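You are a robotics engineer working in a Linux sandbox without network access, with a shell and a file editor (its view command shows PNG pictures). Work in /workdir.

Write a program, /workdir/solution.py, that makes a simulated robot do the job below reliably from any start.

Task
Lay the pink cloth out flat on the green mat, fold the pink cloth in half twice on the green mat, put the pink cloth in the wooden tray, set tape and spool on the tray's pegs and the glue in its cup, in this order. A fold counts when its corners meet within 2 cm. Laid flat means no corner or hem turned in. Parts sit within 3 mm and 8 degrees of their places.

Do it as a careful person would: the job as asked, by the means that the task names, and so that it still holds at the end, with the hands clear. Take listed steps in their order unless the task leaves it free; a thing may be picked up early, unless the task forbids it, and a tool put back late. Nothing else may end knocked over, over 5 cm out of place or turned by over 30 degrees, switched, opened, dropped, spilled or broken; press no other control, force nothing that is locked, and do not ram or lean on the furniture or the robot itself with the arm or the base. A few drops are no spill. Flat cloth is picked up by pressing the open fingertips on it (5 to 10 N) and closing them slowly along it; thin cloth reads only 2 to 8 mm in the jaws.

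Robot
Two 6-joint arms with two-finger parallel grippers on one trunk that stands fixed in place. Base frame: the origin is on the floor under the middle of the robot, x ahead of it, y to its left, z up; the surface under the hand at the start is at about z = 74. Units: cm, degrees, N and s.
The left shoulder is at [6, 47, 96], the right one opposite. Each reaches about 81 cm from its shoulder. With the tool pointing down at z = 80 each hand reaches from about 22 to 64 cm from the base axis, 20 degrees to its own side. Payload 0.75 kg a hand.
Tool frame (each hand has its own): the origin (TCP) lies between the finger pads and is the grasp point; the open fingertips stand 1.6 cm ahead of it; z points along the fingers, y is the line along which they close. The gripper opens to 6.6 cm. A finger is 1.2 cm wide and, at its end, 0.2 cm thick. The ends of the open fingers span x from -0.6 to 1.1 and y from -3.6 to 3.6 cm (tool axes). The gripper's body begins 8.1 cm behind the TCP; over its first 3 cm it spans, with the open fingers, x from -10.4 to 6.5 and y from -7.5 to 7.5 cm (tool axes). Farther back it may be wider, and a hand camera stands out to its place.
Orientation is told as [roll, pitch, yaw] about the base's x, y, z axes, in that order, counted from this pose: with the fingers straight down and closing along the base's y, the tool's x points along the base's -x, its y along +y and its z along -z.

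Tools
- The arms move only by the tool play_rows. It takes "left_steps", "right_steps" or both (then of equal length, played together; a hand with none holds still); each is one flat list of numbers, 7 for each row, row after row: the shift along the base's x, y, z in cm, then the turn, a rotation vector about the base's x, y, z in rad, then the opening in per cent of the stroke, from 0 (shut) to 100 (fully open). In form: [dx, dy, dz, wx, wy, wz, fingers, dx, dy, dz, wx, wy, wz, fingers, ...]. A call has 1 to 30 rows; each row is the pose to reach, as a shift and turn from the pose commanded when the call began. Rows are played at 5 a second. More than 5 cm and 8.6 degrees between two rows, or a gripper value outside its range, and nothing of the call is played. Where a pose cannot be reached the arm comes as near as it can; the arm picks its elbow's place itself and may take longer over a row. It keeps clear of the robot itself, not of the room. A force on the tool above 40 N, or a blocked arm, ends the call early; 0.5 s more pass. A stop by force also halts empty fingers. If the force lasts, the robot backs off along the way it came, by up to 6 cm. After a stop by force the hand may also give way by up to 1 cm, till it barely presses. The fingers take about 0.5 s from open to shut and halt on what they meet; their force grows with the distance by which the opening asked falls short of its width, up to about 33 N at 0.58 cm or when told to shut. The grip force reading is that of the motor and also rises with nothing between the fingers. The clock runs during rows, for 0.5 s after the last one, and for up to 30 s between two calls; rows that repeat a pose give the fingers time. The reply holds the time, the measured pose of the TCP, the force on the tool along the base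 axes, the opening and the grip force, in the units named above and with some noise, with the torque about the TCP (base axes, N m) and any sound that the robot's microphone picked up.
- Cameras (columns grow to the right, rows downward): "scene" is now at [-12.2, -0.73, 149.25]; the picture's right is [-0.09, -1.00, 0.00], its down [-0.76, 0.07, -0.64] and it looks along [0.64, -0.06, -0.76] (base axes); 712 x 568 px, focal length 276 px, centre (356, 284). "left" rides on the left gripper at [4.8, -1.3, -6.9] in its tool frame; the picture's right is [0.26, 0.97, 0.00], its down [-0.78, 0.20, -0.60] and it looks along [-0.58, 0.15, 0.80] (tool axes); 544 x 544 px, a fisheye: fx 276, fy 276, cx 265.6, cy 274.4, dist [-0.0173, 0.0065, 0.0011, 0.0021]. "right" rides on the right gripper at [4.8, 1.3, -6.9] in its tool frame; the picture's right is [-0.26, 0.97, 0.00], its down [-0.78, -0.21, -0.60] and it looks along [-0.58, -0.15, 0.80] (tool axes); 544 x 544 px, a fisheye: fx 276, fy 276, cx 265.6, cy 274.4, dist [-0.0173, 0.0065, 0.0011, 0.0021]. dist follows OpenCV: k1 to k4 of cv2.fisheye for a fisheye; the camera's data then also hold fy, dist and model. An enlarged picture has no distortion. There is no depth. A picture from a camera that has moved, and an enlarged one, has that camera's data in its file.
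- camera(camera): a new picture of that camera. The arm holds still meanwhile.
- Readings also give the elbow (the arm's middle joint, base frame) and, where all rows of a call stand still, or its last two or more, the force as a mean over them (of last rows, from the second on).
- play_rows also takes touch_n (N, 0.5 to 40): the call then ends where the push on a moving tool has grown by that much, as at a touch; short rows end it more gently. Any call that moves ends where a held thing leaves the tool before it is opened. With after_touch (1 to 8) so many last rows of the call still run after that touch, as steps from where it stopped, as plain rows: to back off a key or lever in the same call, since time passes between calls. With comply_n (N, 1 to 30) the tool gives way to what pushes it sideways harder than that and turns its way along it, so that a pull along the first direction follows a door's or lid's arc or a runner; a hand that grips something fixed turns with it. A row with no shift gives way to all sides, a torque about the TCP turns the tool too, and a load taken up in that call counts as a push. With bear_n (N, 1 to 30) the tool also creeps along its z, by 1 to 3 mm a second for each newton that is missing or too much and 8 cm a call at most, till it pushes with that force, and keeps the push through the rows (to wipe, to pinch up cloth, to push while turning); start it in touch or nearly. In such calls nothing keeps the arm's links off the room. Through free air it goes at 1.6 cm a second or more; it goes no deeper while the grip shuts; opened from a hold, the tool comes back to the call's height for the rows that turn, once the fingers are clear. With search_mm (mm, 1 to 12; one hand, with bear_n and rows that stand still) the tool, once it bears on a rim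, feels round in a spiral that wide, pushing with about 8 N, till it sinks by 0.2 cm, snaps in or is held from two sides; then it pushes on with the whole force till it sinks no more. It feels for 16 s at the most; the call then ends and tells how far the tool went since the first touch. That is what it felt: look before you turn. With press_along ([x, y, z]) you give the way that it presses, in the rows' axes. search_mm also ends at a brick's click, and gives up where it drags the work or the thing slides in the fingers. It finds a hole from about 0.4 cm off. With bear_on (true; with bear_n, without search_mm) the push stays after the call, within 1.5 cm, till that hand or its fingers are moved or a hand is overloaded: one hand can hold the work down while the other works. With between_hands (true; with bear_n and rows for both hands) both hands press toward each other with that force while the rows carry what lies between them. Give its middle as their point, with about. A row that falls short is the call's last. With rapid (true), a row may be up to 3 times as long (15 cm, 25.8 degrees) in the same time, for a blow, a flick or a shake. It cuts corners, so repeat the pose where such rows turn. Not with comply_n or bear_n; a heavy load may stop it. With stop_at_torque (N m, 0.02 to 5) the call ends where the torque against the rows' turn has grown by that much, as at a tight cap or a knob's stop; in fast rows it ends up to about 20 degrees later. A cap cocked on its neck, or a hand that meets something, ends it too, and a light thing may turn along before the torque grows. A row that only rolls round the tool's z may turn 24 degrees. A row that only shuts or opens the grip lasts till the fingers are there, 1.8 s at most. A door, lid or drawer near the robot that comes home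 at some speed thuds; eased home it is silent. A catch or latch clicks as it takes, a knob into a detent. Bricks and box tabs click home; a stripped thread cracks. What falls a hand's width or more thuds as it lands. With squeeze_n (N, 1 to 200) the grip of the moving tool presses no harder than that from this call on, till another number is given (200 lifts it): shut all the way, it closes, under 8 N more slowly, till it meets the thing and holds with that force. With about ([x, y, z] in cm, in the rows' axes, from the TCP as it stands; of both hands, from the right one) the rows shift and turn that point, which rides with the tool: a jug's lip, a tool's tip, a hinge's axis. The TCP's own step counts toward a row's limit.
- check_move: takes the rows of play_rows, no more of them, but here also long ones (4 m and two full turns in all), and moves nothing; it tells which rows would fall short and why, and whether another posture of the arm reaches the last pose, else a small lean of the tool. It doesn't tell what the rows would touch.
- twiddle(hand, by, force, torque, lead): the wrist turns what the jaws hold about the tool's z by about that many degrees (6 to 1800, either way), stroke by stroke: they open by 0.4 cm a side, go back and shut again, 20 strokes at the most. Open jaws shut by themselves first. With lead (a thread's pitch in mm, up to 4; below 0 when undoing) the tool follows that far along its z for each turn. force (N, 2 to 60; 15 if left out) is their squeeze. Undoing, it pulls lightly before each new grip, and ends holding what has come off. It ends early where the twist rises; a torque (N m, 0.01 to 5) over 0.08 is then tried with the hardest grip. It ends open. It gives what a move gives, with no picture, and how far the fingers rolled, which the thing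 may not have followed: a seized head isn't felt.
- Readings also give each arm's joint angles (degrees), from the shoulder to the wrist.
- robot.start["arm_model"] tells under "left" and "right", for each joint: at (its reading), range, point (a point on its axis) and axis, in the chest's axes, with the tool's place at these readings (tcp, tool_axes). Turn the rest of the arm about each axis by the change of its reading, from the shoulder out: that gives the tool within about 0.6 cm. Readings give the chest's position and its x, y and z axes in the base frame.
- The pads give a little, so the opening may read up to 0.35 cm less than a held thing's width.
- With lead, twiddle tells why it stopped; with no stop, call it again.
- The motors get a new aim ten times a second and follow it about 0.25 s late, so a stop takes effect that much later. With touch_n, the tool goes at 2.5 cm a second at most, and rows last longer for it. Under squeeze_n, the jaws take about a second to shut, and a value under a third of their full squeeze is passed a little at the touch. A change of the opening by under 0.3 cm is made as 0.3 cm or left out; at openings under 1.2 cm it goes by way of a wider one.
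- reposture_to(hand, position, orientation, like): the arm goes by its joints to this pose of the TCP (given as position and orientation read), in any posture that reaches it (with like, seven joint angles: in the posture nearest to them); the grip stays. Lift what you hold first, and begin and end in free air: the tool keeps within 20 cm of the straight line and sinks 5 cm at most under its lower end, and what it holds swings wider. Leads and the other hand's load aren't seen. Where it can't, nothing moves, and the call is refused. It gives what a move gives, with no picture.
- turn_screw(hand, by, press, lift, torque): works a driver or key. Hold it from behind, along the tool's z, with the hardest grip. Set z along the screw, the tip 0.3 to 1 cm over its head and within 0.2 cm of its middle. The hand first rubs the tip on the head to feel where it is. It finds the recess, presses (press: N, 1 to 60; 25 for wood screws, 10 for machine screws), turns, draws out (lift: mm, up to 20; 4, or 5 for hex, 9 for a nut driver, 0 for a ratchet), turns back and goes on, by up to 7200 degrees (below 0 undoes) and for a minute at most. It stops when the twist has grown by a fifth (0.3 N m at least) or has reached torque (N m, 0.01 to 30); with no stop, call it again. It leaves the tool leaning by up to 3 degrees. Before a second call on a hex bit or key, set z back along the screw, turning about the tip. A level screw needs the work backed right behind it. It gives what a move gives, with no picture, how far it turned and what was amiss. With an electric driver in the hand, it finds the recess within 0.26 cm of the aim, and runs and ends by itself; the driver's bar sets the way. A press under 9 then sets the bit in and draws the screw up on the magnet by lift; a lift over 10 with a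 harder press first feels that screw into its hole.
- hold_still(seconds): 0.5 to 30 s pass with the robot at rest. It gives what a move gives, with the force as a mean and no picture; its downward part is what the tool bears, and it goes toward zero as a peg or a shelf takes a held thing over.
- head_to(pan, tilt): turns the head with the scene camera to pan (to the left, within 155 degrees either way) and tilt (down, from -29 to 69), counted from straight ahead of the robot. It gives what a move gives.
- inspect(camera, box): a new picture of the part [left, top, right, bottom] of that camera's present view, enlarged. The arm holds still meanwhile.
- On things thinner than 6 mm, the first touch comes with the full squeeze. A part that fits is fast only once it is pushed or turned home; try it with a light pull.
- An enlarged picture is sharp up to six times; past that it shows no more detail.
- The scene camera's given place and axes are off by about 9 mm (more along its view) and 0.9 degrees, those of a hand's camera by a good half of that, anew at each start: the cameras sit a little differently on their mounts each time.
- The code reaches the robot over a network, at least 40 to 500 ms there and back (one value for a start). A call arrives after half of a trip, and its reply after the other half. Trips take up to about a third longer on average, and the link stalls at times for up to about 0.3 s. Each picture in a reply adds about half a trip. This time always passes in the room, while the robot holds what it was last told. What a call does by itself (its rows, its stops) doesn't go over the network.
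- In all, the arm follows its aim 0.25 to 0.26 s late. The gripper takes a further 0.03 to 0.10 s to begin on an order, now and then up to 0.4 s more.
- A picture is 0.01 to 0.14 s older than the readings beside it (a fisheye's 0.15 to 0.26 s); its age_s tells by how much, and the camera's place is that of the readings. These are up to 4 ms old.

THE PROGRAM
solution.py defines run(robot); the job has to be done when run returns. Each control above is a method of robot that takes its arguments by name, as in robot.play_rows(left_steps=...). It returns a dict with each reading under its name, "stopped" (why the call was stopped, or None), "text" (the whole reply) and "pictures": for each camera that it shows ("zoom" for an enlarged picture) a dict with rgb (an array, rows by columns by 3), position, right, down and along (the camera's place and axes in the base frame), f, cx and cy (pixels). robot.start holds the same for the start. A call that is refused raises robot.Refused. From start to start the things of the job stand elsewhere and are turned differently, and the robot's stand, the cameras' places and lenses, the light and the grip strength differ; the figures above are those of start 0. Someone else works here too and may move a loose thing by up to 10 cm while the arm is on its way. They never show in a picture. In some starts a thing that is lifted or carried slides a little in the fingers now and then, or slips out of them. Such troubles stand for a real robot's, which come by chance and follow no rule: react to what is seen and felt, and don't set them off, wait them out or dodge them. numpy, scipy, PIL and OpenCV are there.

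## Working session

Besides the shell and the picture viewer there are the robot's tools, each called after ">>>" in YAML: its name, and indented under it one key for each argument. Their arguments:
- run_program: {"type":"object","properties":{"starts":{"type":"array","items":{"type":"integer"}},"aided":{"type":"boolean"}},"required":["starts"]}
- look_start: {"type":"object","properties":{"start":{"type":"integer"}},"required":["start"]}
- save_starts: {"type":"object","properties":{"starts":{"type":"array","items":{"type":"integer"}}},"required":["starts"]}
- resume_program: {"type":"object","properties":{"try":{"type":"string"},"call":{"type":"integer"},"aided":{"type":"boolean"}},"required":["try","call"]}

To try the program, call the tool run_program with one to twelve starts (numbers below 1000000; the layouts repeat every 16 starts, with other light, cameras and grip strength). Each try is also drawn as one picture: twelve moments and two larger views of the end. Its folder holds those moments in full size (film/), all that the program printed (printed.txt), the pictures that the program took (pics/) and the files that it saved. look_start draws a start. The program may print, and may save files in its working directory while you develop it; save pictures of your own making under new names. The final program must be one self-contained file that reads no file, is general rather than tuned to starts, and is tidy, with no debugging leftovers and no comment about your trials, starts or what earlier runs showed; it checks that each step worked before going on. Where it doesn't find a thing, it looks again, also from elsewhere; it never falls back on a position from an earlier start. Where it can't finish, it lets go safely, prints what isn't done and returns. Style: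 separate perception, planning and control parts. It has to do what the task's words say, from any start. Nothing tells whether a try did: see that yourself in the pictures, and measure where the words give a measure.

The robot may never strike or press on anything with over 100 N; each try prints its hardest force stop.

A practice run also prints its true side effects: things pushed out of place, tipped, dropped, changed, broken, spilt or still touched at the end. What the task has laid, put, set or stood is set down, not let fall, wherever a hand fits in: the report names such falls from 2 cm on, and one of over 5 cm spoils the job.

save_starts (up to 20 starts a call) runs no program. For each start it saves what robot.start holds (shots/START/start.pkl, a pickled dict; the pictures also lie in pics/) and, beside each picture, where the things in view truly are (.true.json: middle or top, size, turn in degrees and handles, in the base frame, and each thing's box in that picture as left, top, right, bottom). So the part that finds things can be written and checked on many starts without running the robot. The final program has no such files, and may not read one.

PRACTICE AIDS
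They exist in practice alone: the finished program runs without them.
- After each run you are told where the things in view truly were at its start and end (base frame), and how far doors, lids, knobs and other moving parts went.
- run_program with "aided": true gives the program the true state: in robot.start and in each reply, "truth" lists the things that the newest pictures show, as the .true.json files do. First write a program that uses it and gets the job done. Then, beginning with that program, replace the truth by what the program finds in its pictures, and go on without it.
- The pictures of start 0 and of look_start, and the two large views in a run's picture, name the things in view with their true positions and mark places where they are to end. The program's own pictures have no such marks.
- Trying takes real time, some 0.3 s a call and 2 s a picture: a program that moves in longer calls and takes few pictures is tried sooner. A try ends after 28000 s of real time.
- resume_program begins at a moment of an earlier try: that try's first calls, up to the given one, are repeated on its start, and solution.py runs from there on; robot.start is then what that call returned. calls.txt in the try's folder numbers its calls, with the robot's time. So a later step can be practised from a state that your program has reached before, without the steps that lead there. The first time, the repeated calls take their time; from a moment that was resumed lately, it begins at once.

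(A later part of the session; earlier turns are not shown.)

```bash
cd /workdir && cat src/70_spread.py dev/harness.py dev/hooks.py dev/build.sh dev/r1.py
```

```text
# ======================================================================== the job: cloth

class ClothHands:
    """Finds the cloth, pinches it up, carries it between the hands and lets go of it."""

    def __init__(self, rig):
        self.rig = rig
        self.grips = {}

    def holding(self):
        return [side for side in self.grips if self.rig.holds(side)]

    def look(self):
        for half in ((27.0, 48.0), (40.0, 75.0)):
            outline = find_cloth(self.rig.table_view(np.array([47.0, 12.0]), half), (47.0, 5.0), 60.0)
            if outline is not None:
                return outline
            self.rig.park(*[side for side in SIDES if side not in self.holding()])
        raise Trouble("the cloth is not in view")

    def release(self, *sides, park=True):
        for side in sides:
            self.grips.pop(side, None)
        if sides:
            self.rig.fingers(sides, PINCH_WIDTH)
            if park:
                self.rig.park(*sides)

    def confirm(self, outline, corners, pinches):
        """The corners as the hands' own cameras see them; a corner that is not there is left out."""
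        rig, found = self.rig, {}
        views = rig.look_closely({s: pinches[s].place._replace(p=at(c.xy + c.inward, MAT_Z))
                                  for s, c in corners.items()})
        for side, corner in corners.items():
            close = refine_cloth(outline, views[side], lambda p: rig.clear_of_fingers(side, views[side], p))
            if close is None:
                continue
            options = close.corners(160.0)
            if corner.angle > 125.0:
                options.append(close.farthest(lambda p: -np.linalg.norm(p - corner.xy, axis=1)))
            options = [c for c in options if norm(c.xy - corner.xy) < 4.0 and c.inward @ corner.inward > 0.6]
            if options:
                found[side] = min(options, key=lambda c: norm(c.xy - corner.xy) + c.angle / 20.0)
        return found

    def take(self, outline, corners, swings=ALONG_HEMS):
        """Pinches up these corners, one a hand; tells whether all of them are held."""
        rig = self.rig
        pinches = {side: plan_pinch(rig.arms[side], corner, swings) for side, corner in corners.items()}
        if not all(pinches.values()):
            return False
        found = self.confirm(outline, corners, pinches)
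        if len(found) < len(corners):
            return False
        pinches = {side: plan_pinch(rig.arms[side], found[side], swings) or pinches[side] for side in corners}
        rig.pinch(pinches)
        rig.follow({side: [rig.place(side).moved(3.0 * UP)] for side in pinches}, speed=1.5, may_stop=True)
        self.grips.update(pinches)
        return all(rig.holds(side) for side in pinches)

    def span(self):
        return norm(self.rig.tips("left") - self.rig.tips("right"))

    def pair(self, middle, span, z, body, way=90.0):
        """Both hands' places, along this way about a middle, with the cloth leaving toward body."""
        places = {}
        for side in SIDES:
            out = SIGN[side] * toward(way)
            heading = bearing(toward(body + way - 90.0) - out) + self.grips[side].swing
            places[side] = self.rig.arms[side].allowed(Place(at(middle + out * span / 2, z), heading))
        return places

    def follow_pairs(self, *pairs, **options):
        self.rig.follow({side: [pair[side] for pair in pairs] for side in SIDES}, **options)

    def stretch(self):
        """Draws the hands apart until the cloth between them is taut; returns their distance."""
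        for side in ("left", "right", "left", "right", "left", "right"):
            before = self.span()
            self.rig.fingers([side], *[0.0] * 14, bear_n=2.0, press_along=[0, SIGN[side], 0])
            if len(self.holding()) < 2 or self.span() > CLOTH * math.sqrt(2):
                raise Trouble("the cloth slipped from a hand")
            if self.span() - before < 2.0:
                break
        return self.span()


class Spreader(ClothHands):
    """Opens the cloth out by hanging it from corners and laying it down as a trail."""
    HANG_Z = MAT_Z + CLOTH + 3.0
    LOW_Z = MAT_Z + 2.0

    def __init__(self, rig):
        super().__init__(rig)
        self.keeper = "left"         # the hand that most likely holds a true corner
        self.body = None             # the way to lay the cloth when a whole hem is held
        self.misses = 0

    def run(self):
        self.rig.park(*SIDES)
        for _ in range(30):
            held = self.holding()
            try:
                if len(held) == 2:
                    self.lay_from_both()
                elif held:
                    self.lay_from_one(held[0])
                elif self.lies_flat_or_take_up():
                    return
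            except Trouble as trouble:
                print("spreading:", trouble)
                self.release(*[side for side in SIDES if side not in self.holding()])
        raise Trouble("the cloth does not lie flat")

    def take_one_of(self, side, outline, corners, styles):
        """Tries the corner and the style whose turn it is; after a miss the hand is taken away."""
        options = [(c, s) for c in corners for s in styles if plan_pinch(self.rig.arms[side], c, s)]
        if options:
            corner, swings = options[self.misses % len(options)]
            if self.take(outline, {side: corner}, swings):
                self.misses = 0
                return True
        self.misses += 1
        self.release(side)
        return False

    def lies_flat_or_take_up(self):
        rig, outline = self.rig, self.look()
        if Sheet(outline, rig.mat).is_flat():
            return True
        shares = [share_hem(hem, rig.arms) for hem in find_hems(outline) if outline.area > 0.4 * CLOTH ** 2]
        shares = [share for share in shares if share]
        if shares and self.misses < 3:
            ends, self.body = shares[0]
            if self.take(outline, ends):
                self.misses = 0
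                return False
            self.misses += 1
            self.release(*SIDES)
        else:
            side = "left" if outline.middle[1] > 0 else "right"
            self.take_one_of(side, outline, heap_corners(outline, rig.arms[side]), [ALONG_HEMS])
        return False

    def lay_from_one(self, side):
        """Lays the cloth as a trail; the free hand takes its tip or, under a true corner, its side."""
        rig, picker, sign = self.rig, OTHER[side], SIGN[side]
        self.body = None
        top, low = np.array([28.0, -sign * 12.0, 121.0]), np.array([62.0, sign * 20.0, self.LOW_Z + 1.0])
        heading = bearing(top - low) + self.grips[side].swing
        top, low = (rig.arms[side].allowed(Place(p, heading)) for p in (top, low))
        rig.go(side, rig.place(side).at_height(max(rig.tips(side)[2], 100.0)), top, settle=3)
        rig.go(side, low, speed=3.0)
        for _ in range(3):
            outline, grip = self.look(), rig.tips(side)[:2]
            tip = outline.farthest(lambda p: np.linalg.norm(p - grip, axis=1))
            length = norm(tip.xy - grip)
            if length > CLOTH + 3.0:
                self.keeper = side
                taken = self.take_one_of(picker, outline, shoulders(outline, grip), [ACROSS_EDGE])
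            else:
                self.keeper = picker
                if length < 24.0:
                    self.release(side)
                    self.misses = 0
                taken = self.take_one_of(picker, outline, [tip], [ALONG_HEMS, ACROSS_EDGE])
            if taken or not rig.holds(side):
                return
        self.release(side)

    def hang(self, middle, body):
        """Lifts the cloth between both hands and draws it taut; returns the span to keep."""
        rig = self.rig
        left, right = rig.tips("left")[:2], rig.tips("right")[:2]
        start, way, span = (left + right) / 2, bearing(left - right), self.span() - 1.0
        steps = [self.pair(start + u * (middle - start), span, MAT_Z + 12.0 + u * (self.HANG_Z - MAT_Z - 12.0),
                           body, way + u * wrap(90.0 - way)) for u in (0.35, 0.7, 1.0)]
        self.follow_pairs({side: rig.place(side).moved(8.0 * UP) for side in SIDES}, *steps, settle=1)
        return self.stretch() - 0.5

    def lay(self, span, body, start, end):
        """Lowers the hanging cloth along a slope, so that it trails behind the hands."""
        way = 90.0 + self.rig.mat.yaw
        self.follow_pairs(self.pair(start, span, self.HANG_Z, body, way), settle=4)
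        self.follow_pairs(self.pair(end + 4.0 * unit(start - end), span, self.LOW_Z + 2.0, body, way),
                          self.pair(end, span, self.LOW_Z, body, way), speed=2.5)

    def lay_from_both(self):
        if self.body is not None:
            return self.lay_flat()
        rig, keeper, picker = self.rig, self.keeper, OTHER[self.keeper]
        y = 2.0 - SIGN[keeper] * 3.0
        span = self.hang(np.array([32.0, y]), 180.0)
        self.lay(span, 180.0, np.array([26.0, y]), np.array([64.0, y]))
        outline, grip, other = self.look(), rig.tips(keeper)[:2], rig.tips(picker)[:2]
        trailing = [hem for hem in find_hems(outline) if max(hem.first.xy[0], hem.second.xy[0]) < grip[0] - 18.0]
        if any(share_hem(hem, rig.arms) for hem in trailing):
            return self.release(*SIDES)
        if span > CLOTH + 3.0:
            return self.release(picker)
        self.release(picker, park=False)
        for _ in range(3):
            if self.take_one_of(picker, outline, trailing_corners(outline, grip, other), [ALONG_HEMS, ACROSS_EDGE]):
                self.keeper = picker
                return None
            outline = self.look()
        return None

    def lay_flat(self):
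        """Lays the cloth from one whole hem onto its place on the mat."""
        rig, body = self.rig, self.body
        middle, trail = spread_middle(rig.mat), toward(body + rig.mat.yaw)
        self.body = None
        span = self.hang(middle, body)
        end = middle - trail * (CLOTH / 2 - 2.5)
        start = end + trail * 38.0
        self.lay(span, body, np.array([max(start[0], 25.0), start[1]]), end)
        self.follow_pairs(self.pair(end - 0.5 * trail, span, MAT_Z + 0.8, body, 90.0 + rig.mat.yaw), speed=1.0)
        rig.press(SIDES, 3.0, PINCH_WIDTH)
        self.release(*SIDES)


# ======================================================================== dev harness
import time as _time, pickle as _pickle, traceback as _tb, os as _os, glob as _glob
np.set_printoptions(precision=1, suppress=True, linewidth=250)
_log = open("log.txt", "a")
_T0 = _time.time()
_S = {"t": 0.0, "n": 0, "call": 0, "pic": 0}
_print = print
_START = _os.getcwd().split("start")[-1]
def print(*a):
    _log.write("[%d %.0fs] " % (_S["call"], _S["t"]) + " ".join("%.2f" % x if isinstance(x, float) else str(x) for x in a) + "\n"); _log.flush()
class _Robot:
    def __init__(s, r): s._r = r; s.start = r.start; s.Refused = r.Refused
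    def __getattr__(s, n):
        f = getattr(s._r, n)
        def g(**k):
            r = f(**k); _S["call"] += 1; _S["t"] = r.get("t", _S["t"])
            if r.get("stopped"): print("   STOP", r["stopped"])
            if n == "play_rows":
                x = [l for l in r["text"].split("\n") if not l.startswith(("left", "right", "chest", "head", "t:", "stop"))]
                if x: print("   TEXT", x)
            if r.get("pictures"):
                _S["truth"] = r.get("truth") or []
            return r
        return g
def _truth(name):
    x = [t for t in _S.get("truth", []) if t["name"] == name]
    return x[-1] if x else None
def _save(name, rgb):
    _S["n"] += 1; n = "d%03d_%s.jpg" % (_S["n"], name); cv2.imwrite(n, np.ascontiguousarray(rgb[..., ::-1]), [1, 88]); return n
def _wrap(owner, name, after=None, before=None):
    if not (name in owner if isinstance(owner, dict) else hasattr(owner, name)): return
    f = owner[name] if isinstance(owner, dict) else getattr(owner, name)
    def g(*a, **k):
        if before: before(*a, **k)
        r = f(*a, **k)
        if after: after(r, *a, **k)
        return r
    if isinstance(owner, dict): owner[name] = g
    else: setattr(owner, name, g)
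def _dump(rig, path="state.pkl"):
    _pickle.dump(dict(arms={s: a.__dict__ for s, a in rig.arms.items()}, mat=tuple(rig.mat), scene=rig.scene.__dict__, shift=_S.get("shift", 0), empty=getattr(rig, "empty", None)), open(path, "wb"))
def _restore(robot, run):
    d = _pickle.load(open("/workdir/runs/%s_start%s/state.pkl" % (run, _START), "rb"))
    rig = Rig.__new__(Rig); rig.robot = robot; rig.reply = robot.hold_still(seconds=0.5); rig.arms = {}
    for s in SIDES:
        rig.arms[s] = Arm.__new__(Arm); rig.arms[s].__dict__.update(d["arms"][s])
    rig.mat = Frame(*d["mat"]); rig.scene = View.__new__(View); rig.scene.__dict__.update(d["scene"]); _S["shift"] = d["shift"]
    rig.empty = d.get("empty") or {s: 0.0 for s in SIDES}
    rig.lag = {s: np.zeros(6) for s in SIDES}; rig.opening = {s: rig.width(s) if rig.width(s) > 1.0 else 0.0 for s in SIDES}; rig.aim = {}
    for s in SIDES:
        rig.opening[s] = min(rig.opening[s], STROKE); p, R = rig.pose(s); rig.aim[s] = Place(p, bearing(R[:, 1]) - 90.0)
    _S["rig"] = rig
    return rig
def _draw(o, view, centre, hand):
    top = TopView(view, centre, 14, MAT_Z + .3, .07) if hand else TopView(view, o.middle if o else centre, 30, MAT_Z + .3, .15)
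    im = top.rgb.copy()
    if o:
        cv2.polylines(im, [top.to_pixels(o.points).round().astype(np.int32)], True, (255, 255, 255), 1)
        for c in o.corners():
            cv2.line(im, *[tuple(top.to_pixels(p).round().astype(int).tolist()) for p in (c.xy, c.xy + 1.5 * c.inward)], (0, 0, 255), 1)
    t = _truth("pink cloth")
    if t:
        for i, c in enumerate(t["own_corners"]):
            u = top.to_pixels(np.array(c[:2]) + _S.get("shift", 0)).round().astype(int).tolist(); cv2.circle(im, u, 4, (255, 255, 0), 1); cv2.putText(im, str(i), (u[0] + 5, u[1]), 0, .4, (255, 255, 0))
    name = _save("hand" if hand else "scene", im); _S["ims"] = (_S.get("ims", []) + [(top, im, name)])[-3:]; _S["name"] = name
    if not hand: print("  look", name, o and "cover %.2f" % (o.area / CLOTH ** 2), t and t["own_corners"], t and t["lies_open"])
_wrap(globals(), "find_cloth", lambda o, view, centre, *a, **k: _draw(o, view, centre, view.lens is not None))
_wrap(globals(), "refine_cloth", lambda o, old, view, *a, **k: _draw(o, view, view.on_level(np.array([272., 150.]), MAT_Z), True))
def _pinch_before(rig, pinches, *a, **k):
    for top, im, name in _S.get("ims", [])[-len(pinches) - 1:]:
        for pinch in pinches.values():
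            for c in pinch.contacts(): cv2.circle(im, top.to_pixels(c).round().astype(int).tolist(), 3, (0, 255, 255), -1)
        cv2.imwrite(name, np.ascontiguousarray(im[..., ::-1]))
def _pinch_after(r, rig, pinches, *a, **k):
    for side, pinch in pinches.items():
        p, R = rig.pose(side)
        print("  pinch", side, pinch.middle, "head %.0f tilt %.0f" % pinch.place[1:], "swing", pinch.swing, "err", rig.tips(side) - pinch.place.p, "roll %.1f" % math.degrees(R[2, 1]), "w", rig.width(side), "F", rig.reply[side + "_wrist_force"])
_wrap(Rig, "pinch", _pinch_after, _pinch_before)
def _cal_after(r, rig):
    t = _truth("green mat"); _S["rig"] = rig
    if t: _S["shift"] = rig.mat.origin - t["top"][:2]
    print("calibrated", rig.mat, _S.get("shift"), [len(a.sightings) for a in rig.arms.values()], getattr(rig, "empty", None)); _dump(rig)
_wrap(Rig, "calibrate", _cal_after)
if _os.path.exists("/workdir/dev/hooks.py"): exec(open("/workdir/dev/hooks.py").read())
_run = run
def run(robot):
    try: _run(_Robot(robot))
    except Exception: print(_tb.format_exc()); _print("EXC", _tb.format_exc()[-200:])
    if "rig" in _S: _dump(_S["rig"])
    print("real time %.0f" % (_time.time() - _T0))
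_wrap(ClothHands, "take", lambda r, w, o, corners, *a, **k: print("  take", [(s, c.xy, round(c.angle)) for s, c in corners.items()], "->", r, [w.rig.width(s) for s in SIDES]))
def _fingers_after(r, rig, sides, *o, **k):
    if "bear_n" in k: print("   pull", sides, "span %.1f" % norm(rig.tips("left") - rig.tips("right")), [rig.reply[s + "_wrist_force"] for s in SIDES], [rig.width(s) for s in SIDES])
_wrap(Rig, "fingers", _fingers_after)
for _n in ("lay_from_one", "lay_from_both", "lay_flat"): _wrap(Spreader, _n, None, lambda w, *a, _n=_n: print(_n.upper(), a, w.keeper))
_wrap(Sheet, "is_flat", lambda r, s: print("  flat?", r, "cover %.3f" % s.cover, "sides", s.sides, "diag", s.diagonals, "dents", s.dents, "margin %.1f" % s.margin, "hems", [round(h.doubt, 1) for h in find_hems(s.outline)]))
def _limit(w, *a):
    _S["lays"] = _S.get("lays", 0) + 1
    if _S["lays"] > 2: raise SystemError("enough")
def _time_limit(*a, **k):
    if _S["t"] > _S.get("limit", 300): raise SystemError("time")
_wrap(Spreader, "lay_flat", None, _limit)
_wrap(Spreader, "lay_from_one", None, _time_limit); _wrap(Spreader, "lay_from_both", None, _time_limit)
#!/bin/bash
cd /workdir; cat src/*.py dev/$1.py dev/harness.py > solution.py; python3 -m py_compile solution.py; python3 -m pyflakes solution.py 2>/dev/null | head
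def run(robot):
    rig=Rig(robot); rig.calibrate(); Spreader(rig).run()
```

```bash
cd /workdir && for s in 3 2; do echo == $s; cut -c1-260 runs/008_start$s/log.txt | head -70; done; cat dev/mont.py; cat dev/load.py
```

```text
== 3
[15 21s] calibrated Frame(origin=array([48.1, -9.2]), yaw=0.9391995318346744) [-0.9  0.8] [4, 4] {'left': 0.0, 'right': 0.0}
[17 26s]   look d001_scene.jpg cover 0.24 [[46.3, 37.8, 74.1], [49.5, 27.9, 76.2], [46.9, 21.9, 74.4], [62.0, 33.1, 77.7]] 0.19
[17 26s]   flat? False cover 0.242 sides [16.4 18.2 17.  15.8] diag [23.4 24.3] dents [1.  8.3 1.2 0. ] margin -29.0 hems []
[21 37s]   pinch left [49.1 32.2] head -23 tilt 0 swing 0 err [0.5 0.  0.4] roll 0.3 w 0.76 F [0.5, -0.2, 9.2]
[22 39s]   take [('left', array([44.6, 33.3]), 79)] -> True [0.32, 6.56]
[22 39s] LAY_FROM_ONE ('left',) left
[25 51s]   look d003_scene.jpg cover 0.27 [[67.0, 23.7, 79.6], [61.5, 22.5, 74.1], [45.7, 9.6, 74.3], [50.6, 4.8, 75.6]] 0.29
[29 63s]   pinch right [42.3 11.9] head 21 tilt 44 swing 20 err [0.4 0.5 0.3] roll 0.9 w 0.24 F [-3.5, -7.5, 8.7]
[30 65s]   take [('right', array([38.4, 11.5]), 101)] -> True [0.3, 0.24]
[30 65s] LAY_FROM_BOTH () right
[32 74s]    pull ['left'] span 19.6 [[9.4, -10.4, 5.0], [2.6, 4.7, -2.5]] [0.3, 0.28]
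[35 81s]   look d005_scene.jpg cover 0.21 [[72.4, 15.8, 75.4], [62.9, 16.9, 74.7], [64.1, -4.6, 74.3], [48.4, -1.2, 74.5]] 0.25
[39 90s]   look d006_scene.jpg cover 0.27 [[72.1, 16.6, 75.5], [61.7, 17.6, 75.2], [64.4, -5.0, 74.3], [48.6, -1.4, 74.5]] 0.26
[42 93s]   look d007_scene.jpg cover 0.27 [[72.1, 16.6, 75.5], [61.7, 17.6, 75.3], [64.4, -5.0, 74.3], [48.6, -1.4, 74.5]] 0.26
[45 95s]   look d008_scene.jpg cover 0.27 [[72.1, 16.6, 75.5], [61.7, 17.6, 75.3], [64.4, -5.0, 74.3], [48.6, -1.4, 74.5]] 0.26
[45 95s] LAY_FROM_ONE ('right',) right
[48 107s]   look d009_scene.jpg cover 0.39 [[41.6, 9.5, 74.3], [40.7, -9.4, 74.3], [61.3, -21.6, 74.3], [54.8, -12.7, 74.3]] 0.40
[53 124s]   pinch left [41.5  7.7] head 26 tilt 0 swing 90 err [ 0.4 -0.5  0.1] roll -1.1 w 0.24 F [-2.9, 2.9, 8.5]
[54 125s]   take [('left', array([40.4,  9.8]), 87)] -> True [0.22, 0.24]
[54 125s] LAY_FROM_BOTH () left
[56 134s]    pull ['left'] span 34.9 [[8.8, -8.1, 7.2], [2.2, 1.2, -2.8]] [0.22, 0.24]
[57 137s]    pull ['right'] span 36.8 [[7.0, -6.7, 5.1], [7.1, 8.5, 5.7]] [0.22, 0.24]
[60 144s]   look d011_scene.jpg cover 0.42 [[64.5, 16.1, 75.9], [43.6, -6.9, 75.7], [63.6, -19.8, 74.2], [50.1, -11.6, 74.5]] 0.42
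[66 166s]   pinch right [46.1 -5. ] head 15 tilt 0 swing 0 err [0.2 0.4 0.1] roll 0.6 w 0.22 F [5.4, 5.9, 7.9]
[67 168s]   take [('right', array([43.6, -6.6]), 115)] -> True [0.22, 0.22]
[67 168s] LAY_FROM_BOTH () right
[69 177s]    pull ['left'] span 27.4 [[8.0, -10.3, 6.5], [-1.5, 0.8, -3.9]] [0.24, 0.22]
[72 184s]   look d013_scene.jpg cover 0.71 [[64.6, 17.4, 75.5], [65.7, -12.5, 78.2], [44.4, -16.5, 74.4], [36.3, 15.4, 75.4]] 0.69
[75 192s]   look d014_scene.jpg cover 0.76 [[64.5, 17.1, 77.7], [67.2, -11.9, 75.1], [44.3, -16.5, 74.4], [36.3, 15.4, 75.4]] 0.75
[75 192s]   flat? False cover 0.764 sides [31.4 32.7 25.9 29.1] diag [42.5 41.5] dents [1.  0.3 1.3 2. ] margin -5.8 hems [np.float64(8.9), np.float64(10.0), np.float64(13.7)]
[82 211s]   pinch left [37.6 13.5] head -39 tilt 0 swing 0 err [ 0.2 -0.7  0.1] roll -0.5 w 0.36 F [-2.8, 2.2, 8.5]
[82 211s]   pinch right [ 43.4 -14.1] head 68 tilt 0 swing 0 err [0.1 0.6 0.1] roll -0.2 w 0.24 F [-3.1, -2.0, 9.3]
[83 213s]   take [('left', array([35.4, 15.9]), 107), ('right', array([ 42.6, -16. ]), 128)] -> True [0.32, 0.22]
[83 213s] LAY_FROM_BOTH () right
[83 213s] LAY_FLAT () right
[85 220s]    pull ['left'] span 27.5 [[11.0, -11.6, 6.3], [5.2, 4.3, 1.4]] [0.16, 0.22]
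[92 238s]   look d017_scene.jpg cover 0.90 [[59.7, 10.5, 74.9], [58.2, -24.5, 74.3], [25.8, -22.7, 74.5], [28.0, 10.7, 75.7]] 0.89
[92 238s]   flat? False cover 0.895 sides [31.  33.3 32.  34.4] diag [47.2 45.2] dents [0.  0.6 0.2 0. ] margin -0.3 hems [np.float64(2.7), np.float64(5.5), np.float64(5.7), np.float64(7.6)]
[98 260s]   pinch left [55.3  7.4] head -180 tilt -26 swing -45 err [ 0.8 -0.4  0.1] roll 0.3 w 0.22 F [3.3, -2.7, 9.2]
[98 260s]   pinch right [ 54.5 -20.1] head 130 tilt 0 swing 0 err [ 0.6  1.  -0. ] roll -2.2 w 0.00 F [-4.7, -2.5, 8.6]
[99 262s]   take [('left', array([58.6, 11.2]), 100), ('right', array([ 57.1, -23.1]), 93)] -> False [0.22, 0.0]
[102 270s]   look d020_scene.jpg cover 0.91 [[60.9, 8.6, 75.1], [61.4, -21.8, 74.3], [26.6, -22.2, 74.4], [27.6, 11.0, 75.3]] 0.90
[102 270s]   flat? False cover 0.906 sides [33.3 33.  33.9 29.7] diag [46.  45.8] dents [0.  0.2 0.  0.9] margin 0.8 hems [np.float64(3.0), np.float64(4.1), np.float64(7.7), np.float64(10.4)]
[107 287s]   pinch left [29.3  8.9] head -43 tilt 0 swing 0 err [-0.2 -0.5 -0. ] roll -0.2 w 0.36 F [-1.9, -0.1, 7.6]
[107 287s]   pinch right [ 29.1 -18.8] head 40 tilt 0 swing 0 err [-0.2  0.3  0.1] roll -0.2 w 0.24 F [-1.5, 2.9, 8.6]
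[108 288s]   take [('left', array([27. , 11.3]), 104), ('right', array([ 26.1, -21.5]), 88)] -> True [0.32, 0.24]
[108 288s] LAY_FROM_BOTH () right
[108 288s] LAY_FLAT () right
[110 296s]    pull ['left'] span 27.4 [[9.8, -11.4, 5.7], [5.5, 4.6, -0.1]] [0.24, 0.24]
[117 314s]   look d023_scene.jpg cover 0.91 [[59.6, 12.6, 74.4], [60.9, -22.5, 74.3], [27.4, -23.4, 75.0], [26.4, 9.7, 75.8]] 0.91
[117 314s]   flat? False cover 0.910 sides [31.8 32.9 32.6 34.6] diag [47.4 45.9] dents [0.5 0.7 0.4 0. ] margin 0.4 hems [np.float64(3.2), np.float64(4.1), np.float64(4.5), np.float64(5.5)]
[122 333s]   pinch left [55.1  9.6] head -84 tilt 24 swing 45 err [-0.  -0.7  0.1] roll 0.6 w 0.22 F [-8.0, 3.5, 8.0]
[122 333s]   pinch right [ 57.2 -18.5] head 135 tilt -4 swing 0 err [ 0.  -0.2  0. ] roll -0.6 w 0.22 F [-5.8, -3.2, 7.6]
[123 334s]   take [('left', array([57.9, 13.4]), 100), ('right', array([ 59.7, -21.2]), 97)] -> True [0.2, 0.22]
[123 334s] Traceback (most recent call last):
  File "solution.py", line 1209, in run
    try: _run(_Robot(robot))
         ~~~~^^^^^^^^^^^^^^^
  File "solution.py", line 1120, in run
    rig=Rig(robot); rig.calibrate(); Spreader(rig).run()
                                     ~~~~~~~~~~~~~~~~~^^
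  File "solution.py", line 1003, in run
    self.lay_from_both()
    ~~~~~~~~~~~~~~~~~~^^
  File "solution.py", line 1156, in g
    if before: before(*a, **k)
               ~~~~~~^^^^^^^^^
  File "<string>", line 11, in _time_limit
SystemError: time

== 2
[15 20s] calibrated Frame(origin=array([48.9, -9.2]), yaw=0.3472448120002838) [-0.1  0.8] [4, 4] {'left': 0.0, 'right': 0.0}
[17 25s]   look d001_scene.jpg cover 0.32 [[42.0, 41.1, 74.6], [41.3, 31.9, 75.2], [39.2, 21.7, 75.8], [56.8, 34.5, 74.1]] 0.26
[17 25s]   flat? False cover 0.318 sides [13.5 21.9 11.6 22.2] diag [24.2 26.4] dents [0.1 5.  0.  0. ] margin -31.5 hems []
[21 35s]   pinch left [43.  35.9] head -23 tilt 0 swing 0 err [0.  0.3 0.2] roll 0.3 w 1.39 F [-0.6, 2.1, 10.3]
[22 36s]   take [('left', array([39.6, 36.4]), 79)] -> True [0.36, 6.57]
[22 36s] LAY_FROM_ONE ('left',) left
[26 49s]   look d003_scene.jpg cover 0.23 [[59.0, 21.6, 74.1], [61.0, 21.2, 74.9], [48.4, 11.1, 74.4], [47.6, 2.8, 75.1]] 0.20
[33 75s]   pinch right [48.5  6.6] head 76 tilt 30 swing 0 err [0.2 0.7 0.1] roll -0.7 w 0.22 F [-5.0, -5.7, 9.6]
[34 76s]   take [('right', array([47. ,  4.1]), 116)] -> True [6.03, 0.22]
[34 76s] LAY_FROM_ONE ('right',) right
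[37 86s]   look d005_scene.jpg cover 0.42 [[44.2, -9.3, 74.3], [40.5, 8.3, 74.7], [44.1, -5.9, 74.3], [63.6, -23.8, 78.6]] 0.39
[42 103s]   pinch left [38.4  6.1] head -49 tilt 0 swing 0 err [-0.3 -0.8  0.2] roll -0.4 w 0.32 F [-1.8, 0.6, 8.8]
[43 104s]   take [('left', array([37.1,  7.4]), 133)] -> True [0.29, 0.22]
[43 104s] LAY_FROM_BOTH () left
[45 113s]    pull ['left'] span 36.0 [[8.4, -10.0, 7.2], [1.5, 1.2, -3.2]] [0.27, 0.22]
[46 116s]    pull ['right'] span 38.2 [[6.2, -7.8, 6.0], [6.6, 7.8, 7.6]] [0.27, 0.22]
[47 120s]    pull ['left'] span 40.4 [[8.1, -7.6, 5.9], [5.3, 6.6, 5.0]] [0.28, 0.22]
[48 123s]    pull ['right'] span 41.5 [[6.7, -7.3, 6.1], [6.8, 6.9, 6.0]] [0.28, 0.22]
[51 130s]   look d007_scene.jpg cover 0.46 [[42.4, -2.4, 74.3], [62.6, 18.3, 75.5], [43.0, 0.8, 74.3], [65.2, -24.2, 76.3]] 0.40
[53 138s] LAY_FROM_ONE ('left',) left
[56 148s]   look d008_scene.jpg cover 0.41 [[46.7, 4.2, 74.3], [60.9, 19.8, 77.2], [47.9, 5.9, 74.6], [33.5, -11.3, 74.7]] 0.37
[61 166s]   pinch right [42.2  9.6] head 51 tilt 24 swing 90 err [0.4 1.1 0.4] roll 0.2 w 0.83 F [-4.0, -6.5, 11.1]
[62 168s]   take [('right', array([40.6, 11. ]), 162)] -> True [0.27, 0.28]
[62 168s] LAY_FROM_BOTH () left
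[65 179s]    pull ['left'] span 21.3 [[8.4, -12.0, 8.9], [8.4, 8.7, 7.9]] [0.27, 0.28]
[66 183s]    pull ['right'] span 23.2 [[6.3, -11.4, 7.1], [9.9, 12.3, 10.3]] [0.29, 0.28]
[70 196s]   look d010_scene.jpg cover 0.36 [[39.6, 2.3, 75.3], [62.3, 8.7, 76.2], [60.9, -6.4, 76.8], [45.7, -12.9, 74.8]] 0.36
[76 216s]   pinch right [44.1  2.5] head -7 tilt 22 swing 20 err [0.4 1.1 0.2] roll 2.1 w 0.32 F [-3.4, -4.7, 8.8]
[77 217s]   take [('right', array([40.1,  3. ]), 106)] -> True [0.25, 0.22]
[77 217s] LAY_FROM_BOTH () right
[80 228s]    pull ['left'] span 21.6 [[8.0, -8.7, 6.3], [0.4, 2.5, -2.0]] [0.27, 0.22]
[81 229s]    pull ['right'] span 21.6 [[7.2, -8.7, 7.2], [3.4, 5.4, 0.2]] [0.27, 0.22]
[84 237s]   look d012_scene.jpg cover 0.33 [[64.9, -11.3, 76.7], [63.2, 14.8, 75.7], [54.5, 1.6, 75.8], [39.6, -7.7, 74.5]] 0.35
[90 260s]   pinch left [44.6 -2.8] head 86 tilt -22 swing 45 err [-0.2 -0.5  0.2] roll -0.3 w 0.29 F [-4.9, 4.1, 8.7]
[91 262s]   take [('left', array([39.7, -6.9]), 92)] -> True [0.22, 0.27]
[91 262s] LAY_FROM_BOTH () left
[94 272s]    pull ['left'] span 17.0 [[6.0, -13.4, 10.8], [-0.7, 3.3, -10.5]] [0.22, 0.22]
[97 280s]   look d014_scene.jpg cover 0.26 [[64.2, -14.2, 78.1], [46.9, -8.8, 75.1], [50.4, 8.5, 74.3], [64.6, 10.0, 74.6]] 0.27
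[103 301s]   pinch right [43.2 -6.1] head 10 tilt 0 swing 0 err [-0.   0.5  0.1] roll 0.4 w 0.25 F [-1.7, -2.5, 8.5]
[104 302s]   take [('right', array([42.5, -5.9]), 144)] -> True [0.24, 0.25]
[104 302s] Traceback (most recent call last):
  File "solution.py", line 1209, in run
    try: _run(_Robot(robot))
         ~~~~^^^^^^^^^^^^^^^
  File "solution.py", line 1120, in run
    rig=Rig(robot); rig.calibrate(); Spreader(rig).run()
                                     ~~~~~~~~~~~~~~~~~^^
  File "solution.py", line 1003, in run
    self.lay_from_both()
    ~~~~~~~~~~~~~~~~~~^^
  File "solution.py", line 1156, in g
    if before: before(*a, **k)
               ~~~~~~^^^^^^^^^
  File "<string>", line 11, in _time_limit
SystemError: time

[104 302s] real time 1094
import sys
from PIL import Image, ImageDraw
def mont(files,out,cols=3,w=None):
    ims=[Image.open(f).convert('RGB') for f in files]
    if w: ims=[i.resize((w,int(i.height*w/i.width)),Image.LANCZOS) for i in ims]
    W=max(i.width for i in ims);H=max(i.height for i in ims)
    M=Image.new('RGB',(W*min(cols,len(ims)),H*((len(ims)+cols-1)//cols)))
    for k,(i,f) in enumerate(zip(ims,files)):
        ImageDraw.Draw(i).text((3,3),'/'.join(f.split('/')[-3:]).replace('pics/',''),fill=(255,255,0))
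        M.paste(i,((k%cols)*W,(k//cols)*H))
    M.save(out)
if __name__=='__main__':
    mont(sys.argv[4:],sys.argv[1],int(sys.argv[2]),int(sys.argv[3]) or None)
import glob,json,pickle,cv2,numpy as np
exec(''.join(open(f).read() for f in sorted(glob.glob('/workdir/src/*.py'))))
np.set_printoptions(precision=2,suppress=True,linewidth=200)
def pic(path):
    d=json.load(open(path[:-4]+'.json')); d['rgb']=cv2.imread(path)[...,::-1]; return d
def save(path,rgb): cv2.imwrite(path,np.ascontiguousarray(rgb[...,::-1]))
def state(folder):
    d=pickle.load(open(folder+'/state.pkl','rb')); arms={}
    for s in SIDES: arms[s]=Arm.__new__(Arm); arms[s].__dict__.update(d['arms'][s])
    sc=View.__new__(View); sc.__dict__.update(d['scene'])
    return arms,Frame(*d['mat']),sc,d['shift']
```

```bash
cd /workdir && python3 dev/mont.py /tmp/m.png 5 360 runs/008_start3/d*_scene.jpg && ls runs/008_start3 | head -50
```

```text
calls.txt
d001_scene.jpg
d002_hand.jpg
d003_scene.jpg
d004_hand.jpg
d005_scene.jpg
d006_scene.jpg
d007_scene.jpg
d008_scene.jpg
d009_scene.jpg
d010_hand.jpg
d011_scene.jpg
d012_hand.jpg
d013_scene.jpg
d014_scene.jpg
d015_hand.jpg
d016_hand.jpg
d017_scene.jpg
d018_hand.jpg
d019_hand.jpg
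d020_scene.jpg
d021_hand.jpg
d022_hand.jpg
d023_scene.jpg
d024_hand.jpg
d025_hand.jpg
film
film.png
log.txt
pics
printed.txt
solution.py
state.pkl
```

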